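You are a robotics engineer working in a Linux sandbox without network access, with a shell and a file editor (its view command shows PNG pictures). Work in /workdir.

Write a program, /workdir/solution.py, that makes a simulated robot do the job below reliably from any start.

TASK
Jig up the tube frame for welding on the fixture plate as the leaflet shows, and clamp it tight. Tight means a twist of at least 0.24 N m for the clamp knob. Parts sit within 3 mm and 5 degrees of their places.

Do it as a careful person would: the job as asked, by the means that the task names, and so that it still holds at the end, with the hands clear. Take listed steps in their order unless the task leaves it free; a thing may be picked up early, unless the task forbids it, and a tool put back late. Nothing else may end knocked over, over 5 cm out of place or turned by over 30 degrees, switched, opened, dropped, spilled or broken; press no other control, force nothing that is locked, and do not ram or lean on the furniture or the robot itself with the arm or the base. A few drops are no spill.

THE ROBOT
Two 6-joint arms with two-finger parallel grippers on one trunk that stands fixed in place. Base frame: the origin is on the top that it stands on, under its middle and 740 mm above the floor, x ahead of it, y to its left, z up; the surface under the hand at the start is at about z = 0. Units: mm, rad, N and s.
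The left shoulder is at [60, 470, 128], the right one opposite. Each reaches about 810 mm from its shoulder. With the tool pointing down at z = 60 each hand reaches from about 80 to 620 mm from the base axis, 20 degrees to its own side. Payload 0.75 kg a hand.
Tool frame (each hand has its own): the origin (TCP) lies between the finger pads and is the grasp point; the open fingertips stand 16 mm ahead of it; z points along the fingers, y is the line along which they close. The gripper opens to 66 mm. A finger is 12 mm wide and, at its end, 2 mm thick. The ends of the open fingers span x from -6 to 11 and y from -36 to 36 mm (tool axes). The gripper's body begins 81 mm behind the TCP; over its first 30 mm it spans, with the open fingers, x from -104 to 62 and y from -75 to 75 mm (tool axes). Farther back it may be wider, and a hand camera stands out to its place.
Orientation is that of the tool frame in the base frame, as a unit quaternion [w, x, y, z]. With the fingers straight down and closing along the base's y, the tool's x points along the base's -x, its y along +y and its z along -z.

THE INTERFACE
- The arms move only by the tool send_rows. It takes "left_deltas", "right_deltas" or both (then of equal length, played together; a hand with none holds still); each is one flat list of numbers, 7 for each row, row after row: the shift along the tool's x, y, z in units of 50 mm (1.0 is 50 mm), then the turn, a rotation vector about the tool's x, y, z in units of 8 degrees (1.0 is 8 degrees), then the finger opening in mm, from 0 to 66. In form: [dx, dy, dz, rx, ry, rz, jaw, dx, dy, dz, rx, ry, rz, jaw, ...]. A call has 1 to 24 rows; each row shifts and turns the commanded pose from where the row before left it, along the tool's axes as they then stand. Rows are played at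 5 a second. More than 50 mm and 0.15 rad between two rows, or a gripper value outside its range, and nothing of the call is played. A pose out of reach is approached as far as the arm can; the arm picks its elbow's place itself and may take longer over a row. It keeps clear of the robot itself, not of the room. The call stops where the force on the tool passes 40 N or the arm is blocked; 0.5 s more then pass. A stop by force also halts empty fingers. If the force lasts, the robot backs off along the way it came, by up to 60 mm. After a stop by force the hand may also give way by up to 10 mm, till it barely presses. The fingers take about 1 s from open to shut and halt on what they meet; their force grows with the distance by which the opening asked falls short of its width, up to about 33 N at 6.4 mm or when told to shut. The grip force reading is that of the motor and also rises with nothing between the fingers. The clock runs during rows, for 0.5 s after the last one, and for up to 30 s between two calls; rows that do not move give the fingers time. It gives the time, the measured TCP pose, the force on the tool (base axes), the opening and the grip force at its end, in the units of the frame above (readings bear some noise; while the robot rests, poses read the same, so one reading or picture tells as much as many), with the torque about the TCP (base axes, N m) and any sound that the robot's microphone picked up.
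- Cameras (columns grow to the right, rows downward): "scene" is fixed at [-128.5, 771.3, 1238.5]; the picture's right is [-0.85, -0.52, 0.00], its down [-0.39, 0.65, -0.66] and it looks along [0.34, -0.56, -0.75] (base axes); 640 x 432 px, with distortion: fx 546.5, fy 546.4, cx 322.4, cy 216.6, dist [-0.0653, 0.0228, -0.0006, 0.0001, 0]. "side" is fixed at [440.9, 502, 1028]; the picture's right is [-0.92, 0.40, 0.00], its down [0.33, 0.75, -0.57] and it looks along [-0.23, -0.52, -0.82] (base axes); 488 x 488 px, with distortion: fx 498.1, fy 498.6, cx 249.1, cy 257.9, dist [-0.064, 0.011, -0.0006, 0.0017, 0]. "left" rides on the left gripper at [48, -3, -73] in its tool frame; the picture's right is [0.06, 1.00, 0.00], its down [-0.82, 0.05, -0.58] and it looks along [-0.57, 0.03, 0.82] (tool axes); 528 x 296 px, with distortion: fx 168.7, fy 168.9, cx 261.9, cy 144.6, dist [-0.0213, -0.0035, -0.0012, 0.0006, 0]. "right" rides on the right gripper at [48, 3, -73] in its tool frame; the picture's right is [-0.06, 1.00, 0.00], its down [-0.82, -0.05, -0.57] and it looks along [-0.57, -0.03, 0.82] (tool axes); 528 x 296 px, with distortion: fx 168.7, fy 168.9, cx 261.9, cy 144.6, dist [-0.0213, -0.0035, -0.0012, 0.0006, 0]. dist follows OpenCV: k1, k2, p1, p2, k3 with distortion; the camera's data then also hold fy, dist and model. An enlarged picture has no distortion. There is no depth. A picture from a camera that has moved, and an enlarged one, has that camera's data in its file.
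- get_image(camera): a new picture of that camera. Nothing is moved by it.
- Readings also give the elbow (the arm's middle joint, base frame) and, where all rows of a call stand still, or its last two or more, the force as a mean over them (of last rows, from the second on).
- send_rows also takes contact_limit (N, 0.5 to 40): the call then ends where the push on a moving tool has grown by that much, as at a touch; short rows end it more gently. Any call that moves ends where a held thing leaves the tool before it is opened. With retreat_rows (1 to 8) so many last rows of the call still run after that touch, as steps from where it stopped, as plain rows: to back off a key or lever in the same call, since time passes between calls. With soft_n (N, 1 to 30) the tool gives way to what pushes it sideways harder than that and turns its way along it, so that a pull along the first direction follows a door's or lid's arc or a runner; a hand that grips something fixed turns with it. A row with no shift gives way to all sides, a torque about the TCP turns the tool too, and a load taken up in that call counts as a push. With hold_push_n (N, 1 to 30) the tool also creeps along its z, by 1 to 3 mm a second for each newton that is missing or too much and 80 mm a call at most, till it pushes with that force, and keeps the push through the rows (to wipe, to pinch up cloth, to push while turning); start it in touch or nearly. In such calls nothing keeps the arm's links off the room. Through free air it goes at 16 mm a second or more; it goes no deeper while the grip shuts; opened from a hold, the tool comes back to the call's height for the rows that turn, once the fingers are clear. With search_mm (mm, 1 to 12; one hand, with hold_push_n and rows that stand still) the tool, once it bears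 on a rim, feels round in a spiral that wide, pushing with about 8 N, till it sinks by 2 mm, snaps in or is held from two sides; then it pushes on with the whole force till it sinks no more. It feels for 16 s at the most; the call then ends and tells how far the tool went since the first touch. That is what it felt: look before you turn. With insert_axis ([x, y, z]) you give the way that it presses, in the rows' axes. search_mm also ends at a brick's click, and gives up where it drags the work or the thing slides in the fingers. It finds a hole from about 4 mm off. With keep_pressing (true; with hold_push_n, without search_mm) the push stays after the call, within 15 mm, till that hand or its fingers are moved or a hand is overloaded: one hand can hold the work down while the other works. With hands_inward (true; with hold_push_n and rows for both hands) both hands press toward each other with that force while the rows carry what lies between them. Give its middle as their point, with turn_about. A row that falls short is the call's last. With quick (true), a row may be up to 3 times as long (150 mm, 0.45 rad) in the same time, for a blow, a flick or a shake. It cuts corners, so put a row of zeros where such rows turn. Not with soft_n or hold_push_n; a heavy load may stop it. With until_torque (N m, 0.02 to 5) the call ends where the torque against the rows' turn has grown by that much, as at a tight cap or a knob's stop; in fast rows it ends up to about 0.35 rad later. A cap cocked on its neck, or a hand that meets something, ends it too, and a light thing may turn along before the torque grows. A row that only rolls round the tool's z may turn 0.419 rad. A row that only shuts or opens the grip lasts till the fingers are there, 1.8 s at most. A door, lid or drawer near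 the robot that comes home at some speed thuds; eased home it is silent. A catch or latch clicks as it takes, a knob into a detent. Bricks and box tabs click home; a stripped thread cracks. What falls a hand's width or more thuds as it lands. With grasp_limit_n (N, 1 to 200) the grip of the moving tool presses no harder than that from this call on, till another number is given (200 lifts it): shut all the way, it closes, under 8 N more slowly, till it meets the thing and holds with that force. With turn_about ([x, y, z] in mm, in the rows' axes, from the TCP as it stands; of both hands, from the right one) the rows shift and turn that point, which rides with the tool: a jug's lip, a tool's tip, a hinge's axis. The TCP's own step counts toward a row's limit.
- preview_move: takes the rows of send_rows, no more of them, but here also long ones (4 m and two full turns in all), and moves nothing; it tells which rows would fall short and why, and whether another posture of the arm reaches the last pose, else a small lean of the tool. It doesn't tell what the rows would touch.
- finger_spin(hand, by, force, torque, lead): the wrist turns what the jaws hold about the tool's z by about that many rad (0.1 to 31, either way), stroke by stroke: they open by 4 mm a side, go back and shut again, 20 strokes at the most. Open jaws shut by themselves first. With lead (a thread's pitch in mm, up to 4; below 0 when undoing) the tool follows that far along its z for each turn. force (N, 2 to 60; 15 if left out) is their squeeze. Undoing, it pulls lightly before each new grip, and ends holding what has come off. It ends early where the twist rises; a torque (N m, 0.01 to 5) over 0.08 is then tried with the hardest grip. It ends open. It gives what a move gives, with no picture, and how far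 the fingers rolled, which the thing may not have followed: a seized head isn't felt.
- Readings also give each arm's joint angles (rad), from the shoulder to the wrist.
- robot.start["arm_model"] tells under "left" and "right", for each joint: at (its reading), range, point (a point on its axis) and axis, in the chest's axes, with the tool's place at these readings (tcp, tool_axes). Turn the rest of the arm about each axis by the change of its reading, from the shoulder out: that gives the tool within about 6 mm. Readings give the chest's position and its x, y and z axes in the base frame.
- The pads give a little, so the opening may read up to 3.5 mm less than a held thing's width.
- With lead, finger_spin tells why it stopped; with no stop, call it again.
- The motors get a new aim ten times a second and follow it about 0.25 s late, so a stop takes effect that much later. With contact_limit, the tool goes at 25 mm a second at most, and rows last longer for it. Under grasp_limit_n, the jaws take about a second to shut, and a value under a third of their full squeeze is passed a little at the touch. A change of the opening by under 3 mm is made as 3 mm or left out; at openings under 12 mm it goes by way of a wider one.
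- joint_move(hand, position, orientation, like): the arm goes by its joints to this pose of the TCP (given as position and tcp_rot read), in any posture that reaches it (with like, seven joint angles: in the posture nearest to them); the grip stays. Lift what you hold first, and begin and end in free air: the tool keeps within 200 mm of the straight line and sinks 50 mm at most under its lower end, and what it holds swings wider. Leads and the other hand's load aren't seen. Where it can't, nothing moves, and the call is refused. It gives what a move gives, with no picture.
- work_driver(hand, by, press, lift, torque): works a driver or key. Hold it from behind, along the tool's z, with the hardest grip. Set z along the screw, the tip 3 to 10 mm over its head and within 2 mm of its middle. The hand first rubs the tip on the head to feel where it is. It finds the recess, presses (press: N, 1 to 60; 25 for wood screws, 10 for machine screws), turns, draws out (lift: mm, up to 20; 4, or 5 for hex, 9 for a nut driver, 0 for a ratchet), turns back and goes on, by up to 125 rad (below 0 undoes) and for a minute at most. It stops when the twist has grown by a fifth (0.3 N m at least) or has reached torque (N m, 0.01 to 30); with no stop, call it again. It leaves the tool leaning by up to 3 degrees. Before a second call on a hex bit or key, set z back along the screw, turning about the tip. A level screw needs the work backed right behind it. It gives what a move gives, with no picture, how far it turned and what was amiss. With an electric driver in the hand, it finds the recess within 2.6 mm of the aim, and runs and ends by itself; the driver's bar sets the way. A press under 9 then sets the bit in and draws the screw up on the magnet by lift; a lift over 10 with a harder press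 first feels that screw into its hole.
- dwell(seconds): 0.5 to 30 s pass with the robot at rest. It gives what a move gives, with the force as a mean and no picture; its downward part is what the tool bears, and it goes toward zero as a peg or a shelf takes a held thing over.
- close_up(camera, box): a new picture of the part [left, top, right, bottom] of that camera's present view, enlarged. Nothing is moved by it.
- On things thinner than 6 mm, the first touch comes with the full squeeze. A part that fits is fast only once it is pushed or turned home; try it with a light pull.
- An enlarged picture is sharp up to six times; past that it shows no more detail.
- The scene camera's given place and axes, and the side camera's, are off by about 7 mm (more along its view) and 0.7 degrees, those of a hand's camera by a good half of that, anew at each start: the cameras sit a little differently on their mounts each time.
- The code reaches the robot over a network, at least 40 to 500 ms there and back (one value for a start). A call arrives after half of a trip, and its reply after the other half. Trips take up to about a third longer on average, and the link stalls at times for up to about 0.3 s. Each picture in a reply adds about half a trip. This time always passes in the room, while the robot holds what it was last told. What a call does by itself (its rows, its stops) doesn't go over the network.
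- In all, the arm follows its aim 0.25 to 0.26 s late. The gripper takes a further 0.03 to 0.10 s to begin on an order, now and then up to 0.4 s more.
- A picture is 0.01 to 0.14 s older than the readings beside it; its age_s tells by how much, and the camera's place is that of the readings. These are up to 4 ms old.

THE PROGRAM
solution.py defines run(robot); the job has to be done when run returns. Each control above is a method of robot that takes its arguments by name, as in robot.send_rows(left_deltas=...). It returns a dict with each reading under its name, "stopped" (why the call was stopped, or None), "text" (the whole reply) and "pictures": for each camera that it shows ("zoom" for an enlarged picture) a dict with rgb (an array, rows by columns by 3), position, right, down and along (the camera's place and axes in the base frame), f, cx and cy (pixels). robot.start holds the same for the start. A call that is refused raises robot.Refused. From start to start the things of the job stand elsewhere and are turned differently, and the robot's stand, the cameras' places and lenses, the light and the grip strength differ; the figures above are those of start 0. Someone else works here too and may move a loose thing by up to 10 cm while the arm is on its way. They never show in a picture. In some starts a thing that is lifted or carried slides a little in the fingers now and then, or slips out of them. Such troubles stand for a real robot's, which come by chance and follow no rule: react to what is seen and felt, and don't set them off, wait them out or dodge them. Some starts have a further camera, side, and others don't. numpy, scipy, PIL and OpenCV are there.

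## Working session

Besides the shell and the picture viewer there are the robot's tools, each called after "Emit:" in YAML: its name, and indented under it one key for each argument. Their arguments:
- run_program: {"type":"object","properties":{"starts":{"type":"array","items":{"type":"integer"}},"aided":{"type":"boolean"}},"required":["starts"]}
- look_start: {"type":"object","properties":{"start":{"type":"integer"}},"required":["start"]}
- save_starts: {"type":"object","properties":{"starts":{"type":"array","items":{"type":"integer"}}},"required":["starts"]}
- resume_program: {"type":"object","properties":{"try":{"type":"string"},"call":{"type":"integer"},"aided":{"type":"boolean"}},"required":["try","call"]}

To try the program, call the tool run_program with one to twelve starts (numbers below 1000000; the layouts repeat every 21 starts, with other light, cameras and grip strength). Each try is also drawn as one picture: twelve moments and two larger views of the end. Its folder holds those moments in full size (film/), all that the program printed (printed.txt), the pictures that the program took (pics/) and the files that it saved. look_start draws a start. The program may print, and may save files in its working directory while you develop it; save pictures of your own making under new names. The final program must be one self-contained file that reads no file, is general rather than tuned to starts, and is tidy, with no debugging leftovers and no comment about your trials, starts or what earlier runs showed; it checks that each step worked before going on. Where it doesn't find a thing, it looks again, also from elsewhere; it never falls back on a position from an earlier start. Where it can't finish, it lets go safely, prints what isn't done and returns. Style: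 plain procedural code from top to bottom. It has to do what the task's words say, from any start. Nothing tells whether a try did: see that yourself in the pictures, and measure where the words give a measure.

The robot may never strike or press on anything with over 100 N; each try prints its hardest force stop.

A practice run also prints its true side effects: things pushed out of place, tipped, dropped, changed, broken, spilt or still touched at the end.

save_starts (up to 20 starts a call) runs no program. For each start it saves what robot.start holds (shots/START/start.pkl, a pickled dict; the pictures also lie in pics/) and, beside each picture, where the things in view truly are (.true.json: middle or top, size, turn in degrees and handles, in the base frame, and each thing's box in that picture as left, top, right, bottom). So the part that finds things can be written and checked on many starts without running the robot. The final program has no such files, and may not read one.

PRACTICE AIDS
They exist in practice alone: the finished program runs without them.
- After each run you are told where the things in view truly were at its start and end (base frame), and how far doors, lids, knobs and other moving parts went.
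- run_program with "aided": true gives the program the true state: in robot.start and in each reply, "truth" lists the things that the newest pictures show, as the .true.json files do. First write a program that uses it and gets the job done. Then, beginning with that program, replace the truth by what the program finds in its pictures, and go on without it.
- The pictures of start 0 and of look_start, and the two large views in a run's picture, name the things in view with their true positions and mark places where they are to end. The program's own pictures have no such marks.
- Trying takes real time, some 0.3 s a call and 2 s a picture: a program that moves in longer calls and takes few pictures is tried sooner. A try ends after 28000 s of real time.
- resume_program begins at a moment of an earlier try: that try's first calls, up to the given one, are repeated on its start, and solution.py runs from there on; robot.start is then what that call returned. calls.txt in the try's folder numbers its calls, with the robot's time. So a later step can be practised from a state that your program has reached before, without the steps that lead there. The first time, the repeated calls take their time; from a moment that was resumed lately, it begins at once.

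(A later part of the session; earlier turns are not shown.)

```bash
cd /workdir; cat src/c_parts.py src/d_calib.py src/e_spot.py
```

```text
# ---------------------------------------------------------------- the things of the job

PLATE_TOP, RACK_TOP = 32.0, 20.0
HOLES = np.array([(x, y, 0.0) for x in range(-100, 101, 50) for y in range(-125, 126, 50)])
BUSHES = (HOLES[:, 0] == 0) & (np.abs(HOLES[:, 1]) == 75)

FINGER = [solid_of([(x, y, z) for back, front, thick, z in levels for x in (back, front) for y in (0, thick)])
          for levels in ([(-2, 11, 2, 16), (-22, 25, 22, -45)], [(-25, 29, 23, -42), (-25, 29, 26, -85)])]


def lobes(radius, z):
    """An outline of the knob's six-lobed head."""
    angle = (np.arange(48) + 0.5) * np.pi / 24
    points = [np.c_[np.cos(at), np.sin(at), 0 * at] * (radius * (1 + np.cos(6 * at) / 15))[:, None]
              for at in (angle, angle + 0.01)]
    ahead = points[1] - points[0]
    return np.c_[points[0] + [0, 0, z], ahead / np.linalg.norm(ahead, axis=1)[:, None]]


def shape_of(bodies, edges=(), cylinders=()):
    """A thing made of convex bodies, of which the first has the thing's own colour."""
    return SimpleNamespace(solids=[solid_of(body) for body in bodies], skins=[skin_of(body) for body in bodies[:2]],
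                           edges=np.concatenate([np.zeros((0, 6)), *edges]), cylinders=cylinders)


def tube(half_length):
    """Only the edges of a tube's top are used, since its sides mirror the bench."""
    return shape_of([block(half_length, 12, -25, 0)], [rectangle(half_length, 12, 0)])


def bar(half_x, half_y, height, marks, pins=()):
    corners = [segment((x, y, -height), (x, y, 0), 1.5) for x in (-half_x, half_x) for y in (-half_y, half_y)]
    edges = [rectangle(half_x, half_y, z) for z in (0, -height)] + corners + marks + [circle(7.9, -27, x, count=20) for x in pins]
    return shape_of([block(half_x, half_y, -height, 0)] + [drum(7.8, -27, -height, x) for x in pins], edges,
                    [(7.9, -26, -14, x) for x in pins])


# The origin of each thing is the middle of its top, and its x runs along its length.
SHAPES = {
    "plate": shape_of([block(125, 150, -PLATE_TOP, -1.2)],
                      [circle(9.5 if bush else 8.17, 0, x, y, 20) for (x, y, _), bush in zip(HOLES, BUSHES)]),
    "socket": shape_of([block(80, 20, -50, 0)]),
    "sleeve": shape_of([drum(10, -60, -30)]),
    "stop": shape_of([drum(11.9, -20, -1.5), drum(7.8, -33, -20)],
                     [circle(10.5, 0), circle(12, -1.5), circle(12, -20), circle(7.9, -33, count=20)],
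                     [(12, -19, -2), (7.9, -33, -21)]),
    "fence": bar(75, 12, 13, [circle(5, 0, x, count=24) for x in (-50, 50)], (-50, 50)),
    "long tube": tube(112),
    "short tube": tube(62),
    "strap": bar(85, 11, 10, [circle(5.85, z) for z in (0, -10)]),
    "knob": shape_of([np.r_[drum(13.9, -13, 0), drum(16.7, -13, -3)], np.r_[drum(4.6, -64.5, -27), drum(3.2, -67.7, -64)],
                      np.r_[drum(8, -24, -13), drum(10, -27, -24)]]
                     + [carry(turn(z=yaw), np.r_[drum(7, -13, -3, -12.1), drum(7, -13, -3, 12.1)]) for yaw in (0, 60, 120)],
                     [lobes(15.05, 0), lobes(18, -3), lobes(18, -13), circle(10.3, -27), circle(4.7, -64.6), circle(3.3, -67.8)],
                     [(4.85, -63, -30)]),
}


def thing(kind, place, score=1.0):
    return SimpleNamespace(kind=kind, pose=place, score=score, solids=SHAPES[kind].solids)


# ---------------------------------------------------------------- finding the plate and calibrating the arms

BENCH_CORNER, BENCH_SIZE = np.array([40.0, -640.0]), np.array([560.0, 940.0])


def spot_plate(view):
    """The plate's pose from its grid of holes, or None unless all four sides of the grid are seen."""
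    top, seen = from_above(view, BENCH_CORNER, BENCH_SIZE, PLATE_TOP, 2)
    grey = np.log(top + 0.004).mean(2)
    dark = seen * (ndimage.gaussian_filter(grey, 6) - ndimage.gaussian_filter(grey, 2))
    near = ndimage.gaussian_filter(ndimage.maximum_filter(np.clip(dark, 0.1, 0.4), 5), 1.5)
    best_score = 0
    for yaw, scale in itertools.product(range(-45, 46, 3), (0.92, 0.96, 1, 1.04, 1.08)):
        offsets = np.round(carry(turn(z=yaw), HOLES[~BUSHES])[:, :2] * scale / 2).astype(int)
        score = sum(np.roll(near, -offset, (0, 1)) for offset in offsets)[50:-50, 60:-60]
        if score.max() > best_score:
            middle = np.add(np.unravel_index(score.argmax(), score.shape), (50, 60))
            best_score, cells = score.max(), middle + offsets
            guess = shift(*(BENCH_CORNER + 2 * middle), PLATE_TOP) @ turn(z=yaw)
    holes, spots = [], []
    for hole, cell in zip(HOLES[~BUSHES], cells):
        patch = dark[max(cell[0] - 6, 0):cell[0] + 7, max(cell[1] - 6, 0):cell[1] + 7]
        if patch.shape == (13, 13) and patch[1:-1, 1:-1].max() >= max(patch.max(), 0.2):
            holes.append(hole)
            spots.append([*(BENCH_CORNER + 2 * (cell - 6 + np.unravel_index(patch.argmax(), patch.shape))), PLATE_TOP])
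    if len(holes) < 16:
        return None
    holes, pixels = np.array(holes), project(view, spots)
    fit = least_squares(lambda six: (project(view, carry(guess @ nudge(six), holes)) - pixels).ravel(),
                        np.zeros(6), loss="cauchy", x_scale=[1, 1, 1, 0.003, 0.003, 0.003])
    holes = holes[np.hypot(*fit.fun.reshape(-1, 2).T) < 2]
    sides = [(holes[:, axis] == end).sum() for axis, end in ((0, -100), (0, 100), (1, -125), (1, 125))]
    return guess @ nudge(fit.x) if min(sides) >= 2 else None


def search_shift(views, kind, start, moves, others):
    """Of the given small moves of a thing, the pose whose edges lie best on those of the views."""
    scores = np.zeros(len(moves))
    for view in views:
        edges = edges_in_view(view, kind, start, others)
        edges = edges[::1 + len(edges) // 200]
        soft = cv2.GaussianBlur(view.image, (0, 0), 1.3)
        level = np.linalg.norm(cv2.GaussianBlur(view.image, (0, 0), 2.5), axis=2, keepdims=True) + 0.015
        slope_y, slope_x = [slope / level for slope in np.gradient(soft, axis=(0, 1))]
        if len(edges):
            places = inverse(view.pose) @ start @ np.array(moves)
            pixels, ahead = [to_pixels(view, points @ places[:, :3, :3].transpose(0, 2, 1) + places[:, None, :3, 3])
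                             for points in (edges[:, :3], edges[:, :3] + 0.1 * edges[:, 3:])]
            along = (ahead - pixels) / (np.linalg.norm(ahead - pixels, axis=2, keepdims=True) + 1e-9)
            across = sample(slope_x, pixels) * along[..., 1:] - sample(slope_y, pixels) * along[..., :1]
            scores += (np.tanh(np.linalg.norm(across, axis=2) / 0.12) * in_frame(view, pixels, 1)).sum(1)
    return start @ moves[scores.argmax()]


def sight_plate(arm, plate, view, start, others=(), doubt=0.0):
    """Fit the plate in a view and keep what that tells about the arm. Gives whether it was seen."""
    if doubt:
        steps = np.arange(-doubt, doubt + 0.1, 1.5)
        start = search_shift([view], "plate", start, [shift(x, y) for x in steps for y in steps], others)
    reaches = (4, 3, 2, 1.5, 1, 0.7) if doubt else (1.5, 1, 0.7)
    fit = fit_pose([view], "plate", start, np.array([3, 3, 3, 1, 1, 1]) * (3 if doubt else 0.5), others, reaches)
    if fit.count < 40 or fit.share < 0.6:
        return False
    floor = np.diag(np.r_[np.full(3, 0.12), np.radians([0.03] * 3)] ** 2)
    doubts = np.linalg.inv(fit.information + np.eye(6) * 1e-4) + floor
    arm.sightings.append((view.angles, view.read, inverse(view.pose) @ fit.pose, np.linalg.cholesky(np.linalg.inv(doubts)).T))
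    between_holes = carry(fit.pose, list(itertools.product(range(-75, 76, 50), range(-100, 101, 50), [0])))
    pixels = project(view, between_holes[visible(view, between_holes, others)])
    greys = np.log(sample(cv2.blur(view.image, (5, 5)), pixels[None])[0] + 0.002)
    arm.greys = np.r_[arm.greys, greys - greys[:, 1:2]]
    recalibrate(arm, plate)
    return True


def recalibrate(arm, plate):
    """Find the joint offsets, sag, camera mount and stand that explain all sightings of the plate."""
    def errors(known):
        rows = [weight @ six_of(inverse(true_tool(arm, angles, known) @ read @ nudge(known[MOUNT]) @ seen) @ plate.pose)
                for angles, read, seen, weight in arm.sightings]
        return np.concatenate(rows + [known / CALIBRATION_SPREAD])

    arm.calibration = least_squares(errors, arm.calibration, x_scale=CALIBRATION_SPREAD, max_nfev=6).x


# Poses from which each arm sights the plate: the tool's place from the plate's middle, then yaw, pitch and roll.
SIGHTS = {
    "right": [((-45, 0, 130), 0, 0, 0), ((0, 0, 70), 0, 25, 0), ((0, -70, 70), 90, -15, 0), ((70, -70, 70), 90, 20, 0),
              ((-60, 80, 70), -90, 20, 0), ((-60, -60, 70), 0, -25, -20), ((20, 80, 70), 0, 0, 20)],
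    "left": [((-20, 170, 150), -90, -15, 0), ((0, 150, 70), -90, -25, 0), ((-50, 150, 70), -20, 0, -20),
             ((30, 170, 70), -140, -10, 15), ((0, 170, 80), -90, 0, 0), ((-70, 140, 70), 10, 10, -25)]}


def find_plate(arm):
    """Look for the plate from above the bench, and from elsewhere if need be."""
    for position in ((220, -215, 280), (160, -200, 280), (280, -200, 260), (220, -130, 250), (220, -300, 280)):
        move(arm, hand_pose(position), rest=2)
        view = look(arm)
        seen = spot_plate(view)
        if seen is not None:
            plate = thing("plate", shift(*seen[:2, 3], PLATE_TOP) @ turn(z=heading(seen)))
            if sight_plate(arm, plate, view, seen, doubt=3):
                return plate
    raise Trouble("the fixture plate was not found")


def calibrate(arm, plate):
    """Sight the plate from several sides to learn where the arm's tool and camera truly are."""
    for offset, *angles in SIGHTS[arm.name]:
        goal = hand_pose(plate.pose[:3, 3] + offset, *angles)
        if angles_for(arm, goal) is not None:
            move(arm, goal, rest=2)
            if arm.sightings:
                sight_plate(arm, plate, look(arm, (100, 0, 428, 184)), plate.pose, doubt=12)
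            else:
                view = look(arm)
                seen = spot_plate(view)
                if seen is not None:
                    sight_plate(arm, plate, view, seen, doubt=3)
    if len(arm.sightings) < 3:
        raise Trouble("the %s arm could not be calibrated on the plate" % arm.name)
    if arm.name == "right":
        x, y, z, yaw = arm.calibration[STAND]
        plate.pose = inverse(nudge([x, y, 0, 0, 0, yaw])) @ plate.pose
        arm.calibration[STAND] = 0, 0, z, 0


# ---------------------------------------------------------------- spotting the parts

# Half length, half width and the height of the top where each kind of part is laid out.
SIZES = {"stop": (12, 12, 40), "fence": (75, 12, 33), "long tube": (112, 12.5, 25), "short tube": (62, 12.5, 25),
         "strap": (85, 11, 10), "knob": (18, 18, 75)}
TUBES = ("long tube", "short tube")
ROUND = ("stop", "knob")


def likeness(colours, white, kind):
    """How well each pixel has the colour of this kind of thing, from 0 to 1."""
    red, green, blue = np.moveaxis(np.log(colours + 0.002) - white, -1, 0)
    warm, yellow = red - green, green - blue
    if kind == "stop":
        margin = np.minimum(yellow - warm - 0.72, 0.9 - warm)
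    elif kind == "knob":
        margin = np.minimum(warm - 0.95 + 0.5 * (colours[..., 0] > 0.93), yellow - 1.2)
    elif kind == "fence":
        margin = warm - yellow - 0.5
    elif kind == "strap":
        margin = -np.maximum(warm, yellow) - 0.4
    else:
        margin = np.minimum(0.22 + 0.35 * (colours.max(-1) > 0.85) - np.abs(warm), 0.33 - np.abs(yellow))
    return np.clip(0.5 + margin / 0.2, 0, 1)


def template(kind):
    """Points on a part's top, and four groups of points just outside it."""
    length, width, _ = SIZES[kind]
    if kind in ROUND:
        core = np.r_[circle(0.3 * width, 0, count=4), circle(0.72 * width, 0, count=8)]
        return core[:, :3], circle(width + 7, 0, count=24)[:, :3].reshape(4, 6, 3)
    core = np.array([(x, y, 0) for x in np.linspace(5 - length, length - 5, 10) for y in (-5, 5)])
    sides = [[(x, side * (width + 7), 0) for x in np.linspace(8 - length, length - 8, 6)] for side in (-1, 1)]
    ends = [[(side * (length + 8), y, 0) for y in np.linspace(-5, 5, 6)] for side in (-1, 1)]
    return core, np.array(sides + ends)


def spot(view, kind, middle, reach, others, z=None):
    """Scored poses at which a part of this kind may lie, within reach of a point."""
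    length, _, laid_out = SIZES[kind]
    z = laid_out if z is None else z
    corner = np.asarray(middle[:2]) - reach - length - 12
    top, seen = from_above(view, corner, np.full(2, 2 * (reach + length + 12)), z, 2, others)
    like, bright = likeness(top, view.white, kind), np.log(top[..., 1] + 0.002)
    if kind in TUBES and seen.any():
        like *= bright > np.median(bright[seen]) - 1.3
    layers = cv2.GaussianBlur(np.dstack([like * seen, bright * seen, seen]).astype(np.float32), (0, 0), 1.2)
    stride = 1 if kind in ROUND else 2
    stands_out = np.maximum(like - cv2.blur(like, (30, 30)), bright - cv2.blur(bright, (30, 30)))
    cells = stride * np.argwhere(((layers[..., 0] > 0.6) & (stands_out > 0.15))[::stride, ::stride])
    cells = cells[np.linalg.norm(corner + 2 * cells - middle[:2], axis=1) < reach][:30000]
    if not len(cells):
        return []
    core, outside = template(kind)
    yaws = [0] if kind in ROUND else np.arange(-90, 90, 3)
    scores = []
    for yaw in yaws:
        inner, outer = [sample(layers, cells[:, None, ::-1] + carry(turn(z=yaw), points.reshape(-1, 3))[:, 1::-1] / 2)
                        for points in (core, outside)]
        inner, outer = inner.mean(1), outer.reshape(-1, 4, 6, 3)
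        colour, shown = inner[:, 0] / (inner[:, 2] + 1e-3), outer[..., 2].mean(2)
        contrast = colour[:, None] - outer[..., 0].mean(2) / (shown + 1e-3)
        if kind in TUBES and z > PLATE_TOP + 10:
            around = np.where(outer[..., 2] > 0.5, outer[..., 1] / (outer[..., 2] + 1e-3), -9).max(2)
            contrast = np.maximum(contrast, 1.5 * ((inner[:, 1] / (inner[:, 2] + 1e-3))[:, None] - around))
        contrast = np.clip(contrast, 0, 1) * shown + 0.3 * (1 - shown)
        scores.append(colour ** 2 * inner[:, 2] * (0.7 * contrast.mean(1) + 0.3 * contrast.min(1)))
    best, score = np.argmax(scores, axis=0), np.max(scores, axis=0)
    return strongest([thing(kind, shift(*(corner + 2 * cells[k]), z) @ turn(z=yaws[best[k]]), score[k])
                      for k in np.argsort(-score)[:400] if score[k] > 0.3])


def overlap(first, second):
    """Whether two parts, seen from above, take up the same place."""
    points = carry(inverse(second.pose) @ first.pose, template(first.kind)[0])
    return (np.abs(points[:, :2]) < SIZES[second.kind][:2]).all(1).mean() > 0.15


def strongest(things):
    """Of findings that are rivals for one place, the best."""
    kept = []
    for found in sorted(things, key=lambda found: -found.score):
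        if not any(alike(found, other) and overlap(found, other) for other in kept):
            kept.append(found)
    return kept


def without(things, part):
    return [other for other in things if other is not part]


def alike(first, second):
    return first.kind == second.kind or first.kind in TUBES and second.kind in TUBES


def shows_colour(view, part, others):
    """How much of a part's top has its colour in this view, or None where most of the top is hidden."""
    points = carry(part.pose, template(part.kind)[0])
    seen = visible(view, points, others)
    if seen.mean() < 0.6:
        return None
    return likeness(sample(view.image, project(view, points[seen])[None]), view.white, part.kind).mean()


def note(job, view, middle, reach, kinds=tuple(SIZES)):
    """Bring the list of loose parts up to date with what this view shows round a point."""
    screens = job.placed + [job.plate] + [job.astray] * bool(job.astray)
    for part in list(job.loose):
        colour = shows_colour(view, part, screens)
        if colour is not None and np.linalg.norm(part.pose[:2, 3] - view.pose[:2, 3]) < 260 and colour < 0.4:
            job.loose = without(job.loose, part)
    for kind in sorted(kinds, key=lambda kind: -SIZES[kind][2]):
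        knobs = [part for part in job.loose if part.kind == "knob" and kind == "stop"]
        found = spot(view, kind, middle, reach, screens + knobs)
        sure = 0.6 if kind in TUBES else 0.5
        job.loose = strongest(job.loose + [part for part in found if part.score > sure and on_bench(job, kind, part.pose[:3, 3])])


def on_bench(job, kind, point):
    x, y = point[:2]
    clear_of_robot = min(np.hypot(x - arm.points[0][0], y - arm.points[0][1]) for arm in (job.left, job.right)) > 140
    return clear_of_robot and 60 < x < 620 and from_wall(job.right, point) > 0 and y < (330 if kind in TUBES else 200)


def rack_under(parts):
    """The rack as an obstacle, taken to reach a little beyond the parts that stand in it, and the sleeves of its knobs."""
    feet = [carry(part.pose, block(SIZES[part.kind][0] + 8, 22, 0, 1)) * [1, 1, 0]
            for part in parts if part.kind in ROUND + ("fence",)]
    middle = np.median([foot.mean(0) for foot in feet], axis=0) if feet else 0
    corners = [foot + [0, 0, z] for foot in feet if np.linalg.norm(foot.mean(0) - middle) < 200 for z in (0, RACK_TOP - 5)]
    board = [SimpleNamespace(pose=np.eye(4), solids=[solid_of(np.concatenate(corners))])] if corners else []
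    return board + [thing("sleeve", part.pose) for part in parts if part.kind == "knob"]


def spot_wall(view):
    """The line on the right where the wood of the bench ends and the wall stands, as a pose whose x runs along it; or None."""
    corner = np.array([240.0, -680.0])
    top, seen = from_above(view, corner, (320, 160), 0, 2)
    yellow = np.minimum(np.log((top[..., 1] + 0.002) / (top[..., 2] + 0.002)) + view.white[2], 0.7)
    rise = ndimage.gaussian_filter(yellow, (4, 1.5), order=(0, 1)) * ndimage.minimum_filter(seen, (17, 11))
    rows = np.flatnonzero(rise.max(1) > 0.03)
    if len(rows) < 20:
        return None
    x, y = (corner + 2 * np.c_[rows, rise[rows].argmax(1)]).T
    slope, offset = least_squares(lambda line: line[0] * (x - 400) + line[1] - y, [0, np.median(y)], loss="cauchy").x
    return shift(400, offset) @ turn(z=np.clip(np.degrees(slope), -2.5, 2.5))


def vantage(arm, point, yaw, pitch, height):
    """The pose from which the camera sees a strip through this point clear of the fingers, or None."""
    lean = np.radians(pitch)
    camera = shift(*point) @ turn(z=yaw) @ shift(-height * np.tan(np.radians(10) - lean), 0, height)
    goal = camera @ hand_pose((0, 0, 0), 0, pitch) @ shift(*-arm.mount[:3, 3])
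    clear_of_wall = from_wall(arm, carry(goal, [(0, 0, 0), (0, 0, -100)])).min() > 85
    return goal if clear_of_wall and angles_for(arm, goal) is not None else None


# The strips of the bench, each with the arm that looks at it and the way its camera faces.
STRIPS = [("right", (470, -170), 0), ("right", (330, -530), 90), ("right", (330, -430), 90), ("right", (290, -10), 90),
          ("left", (300, 70), -90), ("left", (300, 180), -90), ("right", (130, -200), 0),
          ("right", (300, -300), 90), ("right", (300, -150), 90), ("left", (300, 280), -90),
          ("left", (300, 125), -90), ("left", (300, 230), -90), ("left", (400, 120), 0), ("left", (220, 120), 0)]
```

```bash
cd /workdir; sed -n 1,330p src/f_hand.py
```

```text
# ---------------------------------------------------------------- keeping clear

PAD = np.array([3.5, 0.0, 8.0])


def hand_points(gap):
    """Points on the outside of the gripper, in the tool's frame."""
    levels = [(-2 - 20 * share, 11 + 14 * share, 2 + 22 * share, 16 - 61 * share) for share in np.linspace(0, 1, 9)]
    finger = np.array([(x, gap / 2 + y, z) for back, front, thick, z in levels + [(-25, 29, 26, -62)]
                       for x in np.linspace(back, front, 4) for y in (0, thick)])
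    body = np.array([(37, 30, -81), (-37, 30, -81), (20, 75, -81), (-20, 75, -81), (28, 52, -81), (-28, 52, -81),
                     (62, 12, -81), (55, 12, -62), (-70, 22, -95), (-104, 22, -95), (-104, 22, -150)])
    half = np.r_[finger, body]
    return np.r_[half, half * [1, -1, 1]]


def part_points(kind):
    """Points on the outside of a part, in its own frame."""
    length, width, _ = SIZES[kind]
    return np.array(list(itertools.product(np.linspace(-length, length, int(length / 6) + 1), (-width, 0, width),
                                           (0, -HEIGHTS[kind]))))


def room_among(things, points):
    """How far these points of the base frame stay from some things."""
    least = np.inf
    for other in things:
        local = carry(inverse(other.pose), points)
        least = min(least, *[(solid[:, :3] @ local.T + solid[:, 3:]).max(0).min() for solid in other.solids])
    return least


def clearance(job, points, skip=None):
    """How far these points stay from the bench, the wall and all known things."""
    return min(points[:, 2].min() + 5, from_wall(job.right, points).min() - 6,
               room_among(without(job.loose + job.placed + job.fixed, skip), points))


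def span(kind, grasp):
    """How wide a part is between the fingers."""
    if kind == "knob" and carry(grasp, PAD)[2] < -SHOULDERS[kind]:
        return SHAFT
    if abs(grasp[2, 1]) > 0.7:
        return (HEIGHTS if kind == "stop" else SHOULDERS)[kind]
    return 2 * SIZES[kind][1]


def room_for_fingers(job, width, tool, skip=None):
    """The room that the hand has round a part of this width, and the opening that gives it."""
    return max((min(clearance(job, np.concatenate([carry(shift(z=lift) @ tool, hand_points(width + spare))
                                                   for lift in (0, 8)]), skip), spare / 2 - 1.5, 4), width + spare)
               for spare in (20, 14, 10, 7))


def held_pose(arm):
    return where(arm) @ arm.grip


def travel(job, arm, goal, jaw=None):
    """Go to a pose by a way that is high enough for the hand and what it holds."""
    start = where(arm)
    points = hand_points(max(arm.gap, jaw or 0))
    if arm.held:
        points = np.r_[points, carry(arm.grip, part_points(arm.held.kind))]
    for height in np.arange(min(start[2, 3], goal[2, 3]), max(200, start[2, 3] + 1), 10):
        first, last = [shift(z=max(0, height - end[2, 3])) @ end for end in (start, goal)]
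        swept = np.concatenate([carry(step, points) for step in steps_to(first, last, 15)])
        if clearance(job, swept[from_wall(job.right, swept) > 50]) > 32:
            break
    corners = [first] * int(first[2, 3] > start[2, 3] + 3)
    corners += [step for step in steps_to(first, last, 25)[:-1] if angles_for(arm, step) is None]
    corners += [last] * int(last[2, 3] > goal[2, 3] + 3)
    move(arm, *[within_reach(arm, corner) for corner in corners], goal, jaw=jaw, rest=2)


def go_home(job, *arms):
    for arm in arms or (job.right, job.left):
        if np.linalg.norm(miss(HOME[arm.name], where(arm))[:3]) > 30:
            travel(job, arm, HOME[arm.name])


def take_turn(job, arm):
    """Send the other arm home, so that this one has the bench to itself."""
    go_home(job, job.left if arm is job.right else job.right)


# ---------------------------------------------------------------- looking for parts

def survey(job, arm, point, yaw):
    """A view of the strip of the bench through a point, or None where the arm cannot take it."""
    for pitch, height in itertools.product((10, 0, -10, -20), (270, 210)):
        goal = vantage(arm, (*point, 0), yaw, pitch, height)
        if goal is not None:
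            take_turn(job, arm)
            travel(job, arm, goal, OPEN)
            return look(arm)
    return None


def find_wall(arm):
    for x in (430, 370, 490):
        move(arm, hand_pose((x, -450, 210), 0, 10), rest=2)
        wall = spot_wall(look(arm))
        if wall is not None:
            return wall
    raise Trouble("the wall on the right was not found")


def strips_from(point):
    return sorted(STRIPS, key=lambda strip: np.hypot(*(strip[1] - point[:2])))


def find(job, kind, near):
    """The laid out part of this kind that is nearest to a point, or None. Where some are missing, the bench is searched."""
    wanted = sum(step.kind == kind for step in STEPS) - sum(part.kind == kind for part in job.placed)
    for name, point, yaw in [(None, None, None)] + strips_from(near):
        view = name and survey(job, getattr(job, name), point, yaw)
        if view:
            note(job, view, np.array(point), 330)
        parts = [part for part in job.loose if part.kind == kind and part.score > 0]
        if len(parts) >= wanted:
            break
    return min(parts, key=lambda part: np.linalg.norm(part.pose[:2, 3] - near[:2]) - 1000 * min(part.score, 0.8), default=None)


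def outline(kind, place):
    return carry(place, part_points(kind))


def level_moves(along, across, yaws):
    return [shift(x, y) @ turn(z=yaw) for x in range(-along, along + 1) for y in range(-across, across + 1) for yaw in yaws]


def socket(kind, place):
    """What hides the pin or the shaft of a part that stands in a hole."""
    return thing("socket", place @ shift(z=-SHOULDERS[kind] - 1.5))


def close_views(arm, kind, place, wide):
    points = outline(kind, place)
    distances = np.linalg.norm(points - wide.pose[:3, 3], axis=1)
    return [look_at(arm, points[distances < distances.min() + (45 if kind not in ROUND else 90)], 12)] + [wide] * (kind not in ROUND)


def examine(job, arm, part):
    """Look at a part from where the hand is and measure its pose. Gives whether it was there."""
    kind, start, wide = part.kind, part.pose, look(arm)
    if part is job.astray:
        others = standing_over(job, part)
        moves = [inverse(start) @ shift(x, y) @ start for x in range(-4, 5) for y in range(-4, 5)]
        spread = np.array([2, 2, 2, 0.5, 0.5, 0.5])
    else:
        found = spot(wide, kind, start[:3, 3], 25, job.placed + [job.plate], start[2, 3])
        if not found:
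            job.loose = without(job.loose, part)
            note(job, wide, start[:3, 3], 160)
            return False
        others, start = without(job.loose, part) + job.placed + [job.plate, socket(kind, start)], found[0].pose
        moves = {"stop": level_moves(6, 6, [0]), "knob": level_moves(11, 11, range(0, 60, 6))}.get(kind) or level_moves(24, 6, range(-2, 3))
        spread = np.array([3, 3, 0.3, 0.01, 0.01, 0.01 if kind == "stop" else 3])
    views = close_views(arm, kind, start, wide)
    fit = fit_pose(views, kind, search_shift(views, kind, start, moves, others), spread, others)
    DEBUG("examine", kind, fit, views)
    part.pose, part.score = (fit.pose, 1.0) if fit.share > (0.2 if kind == "knob" else 0.35) else (part.pose, 0.0)
    return part.score > 0


def standing_over(job, part):
    """The things that may hide some of a part, whatever it lies on."""
    top = (part.pose @ middle_of(part.kind))[2, 3] + SHOULDERS[part.kind] / 2
    return [other for other in without(job.loose + job.placed, part) if other.pose[2, 3] > top + 5]


# ---------------------------------------------------------------- picking up

SHOULDERS = {"stop": 20, "fence": 13, "long tube": 25, "short tube": 25, "strap": 10, "knob": 27}
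HEIGHTS = {"stop": 34, "fence": 27, "long tube": 25, "short tube": 25, "strap": 10, "knob": 68}

# How far under a part's top the middle of the pads goes, and the grips to try: place along the part and pitch.
DEPTHS = {"stop": 9.5, "fence": 3, "long tube": 7, "short tube": 7.5, "strap": 0.5, "knob": 7}
GRIPS = {"stop": [(0, 0), (0, 12), (0, 20)], "knob": [(0, pitch) for pitch in (-35, -42, -48, -25, -15, -7, 18, 26)],
         "fence": [(10, 0), (0, 0), (16, 0), (-10, 0), (-16, 0), (10, 20), (0, -20)],
         "long tube": [(0, 0), (10, 0), (-10, 0), (0, 20), (0, -20), (22, 0), (-22, 0), (22, 15), (-22, -15),
                       (34, 0), (-34, 0), (34, 20), (-34, -20), (46, 20), (-46, -20)],
         "short tube": [(18, 0), (8, 10), (0, 0), (-15, 0), (0, -20), (28, 0), (18, 20), (-28, 0), (-18, -20)],
         "strap": [(0, 0), (15, 0), (-15, 0), (0, 20), (0, -20), (35, 0), (-35, 0), (30, 20), (-30, -20)]}
# Further grips for a part that has gone astray, and how much higher a tube may be taken where there is little room.
LEANS = [(0, pitch) for pitch in (-30, 30, -48, 42, 90, -90, 135, -135, 65, -65, 112, -112)]
SHALLOW = 6
# How thick a knob's shaft is, how far under the head it is taken, and with which pitches.
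SHAFT, DOWN_THE_SHAFT, ON_THE_SHAFT = 9.7, 40, (90, -90, 110, -110, 75, -75, 130, -130, 148, -148, 163, -163)


def grasp_of(kind, offset, pitch, yaw=0, rise=0):
    """The tool's pose in the part's frame."""
    cos, sin = np.cos(np.radians(pitch)), np.sin(np.radians(pitch))
    lower = np.sign(cos) * (PAD[2] * (abs(cos) - 1) + 7 * abs(sin))
    return turn(z=yaw) @ hand_pose((-offset, 0, lower + rise - DEPTHS[kind]), 0, pitch) @ shift(*-PAD)


def toppled(part):
    """The quarter turns about its length, in degrees, by which a bar has rolled off its foot."""
    return 0 if part.kind in ROUND else round(np.arctan2(-part.pose[2, 1], part.pose[2, 2]) / (np.pi / 2)) % 4 * 90


def face_of(kind, rolled):
    """The frame that takes the place of a bar's top when it has rolled by so many degrees."""
    if not rolled:
        return np.eye(4)
    return middle_of(kind) @ turn(x=rolled) @ shift(z=SIZES[kind][1] - 3 if rolled % 180 else SHOULDERS[kind] / 2)


def comfortable(arm, goal, spare=SPARE, headroom=40):
    return -goal[2, 2] > 0.5 and abs(facing(goal)) < 150 and all(
        angles_for(arm, shift(z=lift) @ goal, spare) is not None for lift in (0, headroom))


def grasps_for(job, part):
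    """The ways to take a part, the best first, each with the tool's turn about the part's z."""
    kind, grips = part.kind, GRIPS[part.kind]
    if kind not in ROUND:
        turns = sorted((0, 180), key=lambda yaw: abs(wrap(heading(part.pose) + yaw - 30)))
    elif abs(part.pose[2, 2]) > 0.98:
        turns = [yaw - heading(part.pose) for yaw in (90, 120, 60, -90, -60, -120, -105, -135, 30, 45, 0, -30, 145, -145)]
    else:
        turns = np.degrees(np.arctan2(part.pose[2, 1], part.pose[2, 0])) + np.array([0, 180])
    if toppled(part):
        grips = [(-20, 0), (20, 0), (-20, 20), (20, -20), (-26, 0), (26, 0), (-26, 20), (26, -20), (-26, -18), (26, 18)]
    elif part is job.astray or not upright(part.pose):
        grips = grips + LEANS + [(share * SIZES[kind][0], 0) for share in (0.65, -0.65, 0.85, -0.85) if kind not in ROUND]
    grips = [(*grip, rise) for rise in ((0, SHALLOW) if kind in TUBES else (0,)) for grip in grips]
    if kind == "knob" and not upright(part.pose):
        grips += [(0, pitch, -DOWN_THE_SHAFT) for pitch in ON_THE_SHAFT]
    asides = (0, 18, -18, 36, -36, 54, -54, 72, -72, 90) if kind in ROUND and abs(part.pose[2, 2]) <= 0.98 else (0,)
    for aside, (offset, pitch, rise), yaw in itertools.product(asides, grips, turns):
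        yield face_of(kind, toppled(part)) @ grasp_of(kind, offset, pitch, yaw + aside, rise), yaw + aside
    if kind == "stop" and abs(part.pose[2, 2]) < 0.5:
        for rise, aside, yaw, side in itertools.product((2, 7), asides, turns, (90, -90)):
            by_its_ends = shift(z=-HEIGHTS[kind] / 2) @ turn(z=yaw + aside) @ turn(y=90) @ hand_pose((0, 0, rise), side)
            yield by_its_ends @ shift(*-PAD), yaw + aside


def plan_grasp(job, arm, part, goal, like=None):
    """Choose how to hold a part so that it can be both taken and set down at the goal; where a pose of the tool is
    given, with the tool turned much like that. Gives the grasp, the opening and the goal, turned to suit; or None.
    To get a part that has gone astray back onto the bench, the fingers may wedge it a little off its neighbours."""
    spare, headroom = SPARE if like is None else SPARE / 3, 68 if part.kind == "knob" else 40
    best, best_room = None, -3 if part is job.astray and (goal[2, 3] < PLATE_TOP + 5 or not upright(goal)) else 0.2
    for grasp, yaw in grasps_for(job, part):
        tool = part.pose @ grasp
        if like is not None and np.trace((inverse(like) @ tool)[:3, :3]) < 1 + 2 * np.cos(np.radians(25)):
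            continue
        if not comfortable(arm, tool, spare) or any(np.abs((tool - failed)[:3] * [60, 60, 60, 1]).max() < 9 for failed in job.failed):
            continue
        width = span(part.kind, grasp)
        room, opening = room_for_fingers(job, width, tool, part)
        ends = [goal @ turn(z=end - yaw) for end in range(0, 360, 30 if part.kind in ROUND and upright(goal) else 180)]
        for end in sorted(ends, key=lambda end: abs(facing(end @ grasp) - 0.9 * facing(tool))):
            if room > best_room + 0.3:
                least = min(room, 3 + room_for_fingers(job, width, end @ grasp, part)[0])
                if least > max(best_room + 0.3, min(room, 3) - 0.01) and comfortable(arm, end @ grasp, spare, headroom):
                    if not (clear_of_body(arm, tool, spare) and clear_of_body(arm, end @ grasp, spare)):
                        break
                    best, best_room = (grasp, opening, end), least
        if best_room >= 4:
            break
    return best


def viewpoint(arm, kind, place, grasp):
    """A pose above a grasp from which the camera sees the whole part."""
    tool = place @ grasp
    level = shift(*place[:3, 3]) @ turn(z=facing(tool))
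    goal = shift(z=50 + 0.25 * SIZES[kind][0]) @ tool
    camera = carry(inverse(level) @ goal, arm.mount[:3, 3])
    first_seen = camera[0] + camera[2] * np.tan(np.radians(3) - np.arcsin(-level[:3, 0] @ goal[:3, 2]))
    for share in (1, 0.5, 0):
        back = shift(*level[:3, 0] * share * min(0, -SIZES[kind][0] - 5 - first_seen)) @ goal
        if angles_for(arm, back) is not None:
            return back
    return within_reach(arm, goal)


def reach_down(arm, tool, height):
    """Come down on a grasp from a height above it, and make up what friction holds back."""
    move(arm, shift(z=height) @ tool, pace=12, rest=2)
    if np.linalg.norm(miss(tool, where(arm))[:2]) > 1.3:
        move(arm, shift(z=height - 4) @ tool, pace=12, rest=2)
    move(arm, tool, pace=8, rest=2, learn=False)
    for _ in range(3):
        short = miss(where(arm), tool)[2]
        if short < 1.2 or arm.push > 12:
            break
        play(arm, [shift(z=-min(short, 4)) @ arm.aim] * 3)
    if miss(where(arm), tool)[2] > 3.5:
        raise Trouble("something is in the way of the fingers")


def has_moved(view, kind, place, others):
    """Whether the colour of a bar shows it shifted along its length from a pose."""
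    length = SIZES[kind][0]
    points = carry(place, np.outer(np.arange(-length - 100, length + 100), [1, 0, 0]))
    like = likeness(sample(view.image, project(view, points)[None])[0], view.white, kind) - 0.5
    covered = np.convolve(like * visible(view, points, others, 5), np.ones(2 * length), "valid")
    return covered.max() > covered[94:107].max() + 2


def shut_on(arm, part, grasp):
    """Shut the fingers on a part and reckon how it lies in them. Gives a view of it."""
    play(arm, [arm.aim], jaw=0)
    if abs(arm.gap - span(part.kind, grasp) + 1) > 3:
        raise Trouble("the fingers missed the " + part.kind)
    off = six_of(inverse(where(arm)) @ part.pose @ grasp)
    DEBUG("grasp", part.kind, off * [1, 1, 1, 57, 57, 57], arm.gap, "pitch %.0f yaw %.0f" % (np.degrees(np.arccos(-grasp[2, 2])), facing(where(arm))))
    arm.grip = nudge(off * [1, 0, 1, 0, 1, 0]) @ inverse(grasp)
    return look_at(arm, outline(part.kind, held_pose(arm)), 10)


def pick_up(job, arm, part, goal):
    """Take a part so that it can be set down at the goal. Gives the goal, turned to suit the grip."""
    take_turn(job, arm)
    arm.trim = np.eye(4)
    plan = plan_grasp(job, arm, part, goal)
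    for _ in range(3):
        if plan is None:
            raise Trouble("there is no room to take the " + part.kind)
        job.trying = tool = part.pose @ plan[0]
        travel(job, arm, viewpoint(arm, part.kind, part.pose, plan[0]), max(plan[1], 44))
```

```bash
cd /workdir; sed -n 331,610p src/f_hand.py
```

```text
        if not examine(job, arm, part):
            raise Trouble("the %s is not where it was" % part.kind)
        plan = plan_grasp(job, arm, part, goal, like=tool)
        if plan:
            break
        plan = plan_grasp(job, arm, part, goal)
    else:
        raise Trouble("the %s could not be measured" % part.kind)
    grasp, opening, end = plan
    job.astray, job.trying = part, part.pose @ grasp
    move(arm, shift(z=DEPTHS[part.kind] + 24) @ part.pose @ grasp, jaw=opening, rest=0)
    reach_down(arm, part.pose @ grasp, DEPTHS[part.kind] + 16)
    view = shut_on(arm, part, grasp)
    others, on_the_bench = without(job.loose, part), upright(part.pose) and part.pose[2, 3] < PLATE_TOP + 3
    if part.kind not in ROUND and on_the_bench and len(job.failed) < 2 and has_moved(view, part.kind, held_pose(arm), others):
        raise Trouble("the %s has been moved" % part.kind)
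    job.loose, arm.held = others, part
    fit_grip(arm, view, lifted=False)
    move(arm, shift(z=LIFTS[part.kind]) @ where(arm), pace=6, rest=0)
    job.trying, job.failed = None, []
    if part.kind in ROUND:
        return end
    arm.grip = arm.grip @ inverse(end) @ goal
    return goal


LIFTS = {"stop": 20, "fence": 20, "long tube": 12, "short tube": 12, "strap": 12, "knob": 50}


def fit_grip(arm, view, lifted=True):
    """Measure how the held part lies in the fingers, also where it has slid since it was lifted."""
    kind, start = arm.held.kind, held_pose(arm)
    others = [socket(kind, start)] * int(not lifted and upright(start))
    if kind == "knob":
        start = search_shift([view], kind, start, [turn(z=spin) for spin in range(-30, 30, 2)], others)
    pads = inverse(start) @ where(arm) @ shift(*PAD)
    spread = np.array([0.4 if kind == "long tube" else 1.2, 1, 0.5, 0.2, 0.3, 0.3])
    reaches = (2.5, 1.5, 1, 0.7, 0.6)
    fit = kept = slid = fit_pose([view], kind, start, spread, others, reaches, about=pads)
    if lifted:
        slides = [pads @ shift(x, 0, z) @ turn(y=pitch) @ inverse(pads) for x in np.arange(-6, 6.1, 1.5)
                  for z in np.arange(-4.5, 12.1, 1.5) for pitch in np.arange(-18, 18.1, 2 if kind == "stop" else 1)]
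        slid = fit_pose([view], kind, search_shift([view], kind, start, slides, ()), spread * [4, 1, 8, 1, 20, 1], (),
                        reaches[1:], start, pads)
        fit = slid if slid.share > max(kept.share + 0.12, 0.7) else kept
    DEBUG("grip" if fit is kept else "SLID", kind, fit, [view], d6(inverse(pads) @ inverse(start) @ fit.pose @ pads), "/ %.2f %.2f" % (kept.share, slid.share))
    arm.grip = inverse(where(arm)) @ fit.pose


# ---------------------------------------------------------------- passing from hand to hand

def meeting_places(job, grasps):
    """Poses in the air between the arms in which each can hold a part with its grasp, and draw back from it."""
    left, right = [-grasps[name][:3, 2] for name in ("left", "right")]
    up, across = [way / np.linalg.norm(way) for way in (left + right, left - right)]
    level = pose(np.array([np.cross(across, up), across, up]), 0)
    places = [shift(300, 0, 170) @ turn(z=yaw) @ turn(y=lean) @ level for yaw in (0, 20, -20, 40, -40) for lean in (0, 15, -15)]
    return (place for place in places if all(comfortable(getattr(job, name), place @ grasp @ shift(z=back))
                                             for name, grasp in grasps.items() for back in (0, -70)))


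def hand_over(job, giver, taker, grasps):
    """Pass the held part to the other hand, which takes it with the first of these grasps that it can."""
    part = giver.held
    place, grasp = next(((place, grasp) for grasp in grasps
                         for place in meeting_places(job, {giver.name: inverse(giver.grip), taker.name: grasp})), (None, None))
    if place is None:
        raise Trouble("the hands cannot meet")
    travel(job, giver, place @ inverse(giver.grip))
    part.pose = held_pose(giver)
    move(taker, part.pose @ grasp @ shift(z=-70), jaw=span(part.kind, grasp) + 24, rest=2)
    move(taker, part.pose @ grasp @ shift(z=-25), pace=12, rest=2)
    move(taker, part.pose @ grasp, pace=8, rest=2, learn=False)
    shut_on(taker, part, grasp)
    giver.held, taker.held = None, part
    play(giver, [giver.aim], jaw=giver.gap + 24)
    move(giver, where(giver) @ shift(z=-70), pace=12, rest=0)
    move(giver, HOME[giver.name])
    fit_grip(taker, look_at(taker, outline(part.kind, held_pose(taker)), 10))


def set_upright(job, part):
    """Take a toppled bar and pass it to the left hand and back, each time by a face that is nearer to its top."""
    go_home(job)
    face, lean = (face_of(part.kind, 90), 20) if toppled(part) == 180 else (np.eye(4), 40)
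    pick_up(job, job.right, part, shift(z=30) @ part.pose)
    job.right.grip = job.right.grip @ turn(z=180 * (carry(inverse(job.right.grip), PAD)[0] > 0))
    hand_over(job, job.right, job.left, [face @ grasp_of(part.kind, *grip) for grip in ((-28, lean, 0), (28, -lean, 180))])
    hand_over(job, job.left, job.right, [grasp_of(part.kind, *grip) for grip in ((-20, 26, 180), (20, -26, 0))])
    job.right.grip = job.right.grip @ turn(z=180 * (job.right.grip[0, 0] > 0))


# ---------------------------------------------------------------- setting down

def trim_to_plate(job, arm, part):
    """Correct what is left of the arm's error by the holes that the camera sees from here."""
    view = look(arm, (80, 0, 448, 206))
    others = job.placed + job.loose + [part]
    fit = fit_pose([view], "plate", job.plate.pose, np.array([1, 1, 0.7, 0.15, 0.15, 0.2]), others, (2, 1.5, 1, 0.7, 0.5))
    DEBUG("trim", "plate", fit, [view], d6(inverse(job.plate.pose) @ fit.pose))
    if fit.count > 25 and fit.share > 0.6:
        arm.trim = job.plate.pose @ inverse(fit.pose) @ arm.trim


def off_seat(arm, goal):
    """How far the ends of the held part's underside are from their places, in the goal's frame."""
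    kind = arm.held.kind
    ends = np.array([(side * SIZES[kind][0] * (kind not in ROUND), 0, -HEIGHTS[kind]) for side in (-1, 1)])
    return carry(inverse(goal) @ held_pose(arm), ends) - ends


def bring(arm, goal, **options):
    """Bring the held part to a pose. Gives how far it stays above that."""
    move(arm, goal @ inverse(arm.grip), rest=2, **options)
    DEBUG("bring", arm.held.kind, off_seat(arm, goal).ravel(), arm.push)
    return miss(where(arm), goal @ inverse(arm.grip))[2]


def wiggle(arm, goal):
    """Stir the held part under a light push. Gives how far it then stays above a pose."""
    middle = arm.aim
    pivot = shift(*held_pose(arm)[:3, 3])
    twist = 0 if arm.held.kind in ROUND else 0.6
    play(arm, [shift(radius * np.cos(k * np.pi / 3), radius * np.sin(k * np.pi / 3))
               @ pivot @ turn(z=twist * np.sin(k * np.pi / 2)) @ inverse(pivot) @ middle
               for radius in (2, 3.5) for k in range(6)] + [middle] * 2)
    DEBUG("wiggle", arm.held.kind, off_seat(arm, goal).ravel(), arm.push)
    return miss(where(arm), goal @ inverse(arm.grip))[2]


def way_in(job, step, goal):
    """The poses through which a part goes to its seat, from the last one in free air on."""
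    end = shift(SIZES[step.kind][0], 0, -HEIGHTS[step.kind])
    poses = [goal @ shift(x, y, z) @ end @ turn(z=skew) @ turn(y=tilt) @ inverse(end) for x, y, z, tilt, skew in step.way]
    if step.kind == "knob":
        poses[:2] = [shift(*miss(strap_at(job, goal).pose, goal)[:2]) @ above for above in poses[:2]]
    return poses


def strap_at(job, place):
    return min((part for part in job.placed if part.kind == "strap"), key=lambda part: np.linalg.norm(miss(part.pose, place)[:2]))


def line_up(job, arm, step, goal):
    """Hold a part over its place and measure it there against the plate, and a knob's strap as well."""
    bring(arm, shift(z=10) @ way_in(job, step, goal)[0], pace=15)
    trim_to_plate(job, arm, thing(step.kind, held_pose(arm)))
    view = look_at(arm, outline(step.kind, held_pose(arm)), 10)
    fit_grip(arm, view)
    if step.kind == "knob":
        strap = strap_at(job, goal)
        fit = fit_pose([view], "strap", strap.pose, np.array([2, 2, 0.1, 0.01, 0.01, 1]), [thing("knob", held_pose(arm))])
        DEBUG("strap", "knob", fit, [view], d6(inverse(strap.pose) @ fit.pose))
        strap.pose = fit.pose


def goes_in(arm, hover, *stages):
    """Lead the held part through the stages of its way in. Gives whether it got to the last."""
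    kind = arm.held.kind
    for again in range(3):
        if again:
            bring(arm, shift(z=12) @ hover, pace=15, learn=False)
        bring(arm, hover, pace=5)
        if np.abs(off_seat(arm, hover)[:, :2] * [0.5 if kind in TUBES else 1, 1]).max() < 1.1:
            break
    doubt = 1.5 if kind in TUBES else 0
    return all(bring(arm, stage, pace=4, learn=False) < room or kind != "knob" and wiggle(arm, stage) < room + doubt
               for stage, room in zip(stages, [2.5] * (len(stages) - 1) + [PUSH + 2]))


def seat(job, arm, step, goal):
    """Carry the held part to its place on the plate and push it home."""
    travel(job, arm, within_reach(arm, shift(z=28) @ way_in(job, step, goal)[0] @ inverse(arm.grip)))
    for aside in ((0, 0), (0, 0), (0, 0), (0, 1), (0, -1), (1, 0), (-1, 0), (0, 0)):
        try:
            line_up(job, arm, step, goal)
            if goes_in(arm, *[shift(*aside) @ stage for stage in way_in(job, step, goal)]):
                return
        except Trouble:
            if not arm.held:
                raise
            lift_off(arm)
    raise Trouble("the %s does not go into its place" % step.kind)


def lift_off(arm):
    """Draw the hand up out of whatever has stopped it."""
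    try:
        move(arm, within_reach(arm, shift(z=HEIGHTS[arm.held.kind] if arm.held else 35) @ where(arm)), pace=10, learn=False)
    finally:
        anchor(arm)


def let_go(job, arm):
    """Take the push off, open the fingers and draw them up."""
    kind, arm.held = arm.held.kind, None
    start, width = where(arm), span(kind, inverse(arm.grip))
    play(arm, steps_to(arm.aim, command_for(arm, arm.angles, 0), 40))
    play(arm, [arm.aim], jaw=min(room_for_fingers(job, width, start)[1], width + 14))
    move(arm, shift(z=DEPTHS[kind] + 16) @ start, pace=8, rest=0)


def measure(job, arm, kind, place):
    """Fit a part that is expected at this place on the plate."""
    view = look_at(arm, outline(kind, place), 12)
    others = [other for other in job.placed if np.linalg.norm(miss(other.pose, place)[:3]) > 10] + [socket(kind, place)]
    if kind == "knob":
        moves = [shift(z=z) @ level for level in level_moves(2, 2, range(0, 60, 6)) for z in (-2, -1, 0)]
    else:
        moves = level_moves(15 if kind == "strap" else 6, 6, (-2, -1, 0, 1, 2))
    spread = np.array([2, 2, 0.2 if kind in TUBES else 2, 1, 1, 0.01 if kind == "stop" else 3])
    fit = fit_pose([view], kind, search_shift([view], kind, place, moves, others), spread, others)
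    DEBUG("measure", kind, fit, [view], d6(inverse(place) @ fit.pose), carry(inverse(job.plate.pose), fit.pose[:3, 3]))
    return fit


def in_place(kind, place, goal):
    """Whether a measured pose is that of a part in its seat."""
    off = np.abs(carry(inverse(goal), place[:3, 3]))
    level = place[2, 2] > np.cos(np.radians(6)) and abs(place[2, 0]) * SIZES[kind][0] < 3.5
    square = kind in ROUND or abs(wrap(heading(place) - heading(goal), 180)) < 3.5
    return level and square and (off < ([4.5, 2.3, 4.5] if kind in TUBES else 3)).all()


def sits(job, arm, part, goal, grasp):
    """Look from above a grasp whether a part lies in its place, and keep its measured pose."""
    arm.trim = np.eye(4)
    travel(job, arm, viewpoint(arm, part.kind, goal, grasp), max(arm.jaw, 44))
    trim_to_plate(job, arm, thing(part.kind, goal))
    fit = measure(job, arm, part.kind, goal)
    part.pose = shift(*fit.pose[:2, 3], goal[2, 3]) @ turn(z=heading(fit.pose))
    return fit.share > 0.35 and in_place(part.kind, fit.pose, goal)


# ---------------------------------------------------------------- tightening

KNOB_SEATED = 61.7
TIGHT = 0.42
STROKE = 2.75


def roll(arm, by, step, **options):
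    """Turn the wrist alone, by so many rad in steps. Gives whether a rising twist ended it."""
    count = int(np.ceil(abs(by) / step))
    aims = [arm.aim @ turn(z=np.degrees(by * (k + 1) / count)) for k in range(count)]
    return bool(play(arm, aims + aims[-1:] * 3, **options)["stopped"])


def tighten(job, arm, knob):
    """Screw a knob down stroke by stroke, until its collar is on the strap and it takes the full twist."""
    x, y = knob.pose[:2, 3] - arm.points[0][:2]
    tool = hand_pose(knob.pose[:3, 3] + [0, 0, 1.5], np.degrees(np.arctan2(y, x)))
    travel(job, arm, shift(z=30) @ tool, 50)
    reach_down(arm, tool, 18)
    try:
        for _ in range(14):
            roll(arm, -STROKE - arm.angles[5], 0.41)
            knob.pose = shift(*measure(job, arm, "knob", knob.pose).pose[:3, 3])
            play(arm, [shift(z=np.clip(1.5 - miss(where(arm), knob.pose)[2], -3, 3)) @ arm.aim] * 2)
            play(arm, [arm.aim], jaw=0)
            firm = knob.pose[2, 3] < PLATE_TOP + KNOB_SEATED + 2.5
            if roll(arm, 2 * STROKE - 1, 0.1 if firm else 0.4, until_torque=0.15):
                while arm.twist < TIGHT and arm.angles[5] < STROKE:
                    roll(arm, 0.06 if arm.twist > 0.15 else 0.15, 0.15)
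                    DEBUG("twist", "knob", float(arm.angles[5]), "%.2f" % arm.twist, arm.gap)
            tight = arm.twist >= TIGHT
            play(arm, [arm.aim], jaw=50)
            if tight and firm:
                knob.tight = True
                return
        raise Trouble("the knob does not get tight")
    finally:
        play(arm, [arm.aim], jaw=50)
        play(arm, [shift(z=lift) @ arm.aim for lift in (15, 30, 45)])
        roll(arm, -arm.angles[5] or 0.01, 0.41)
        anchor(arm)
```

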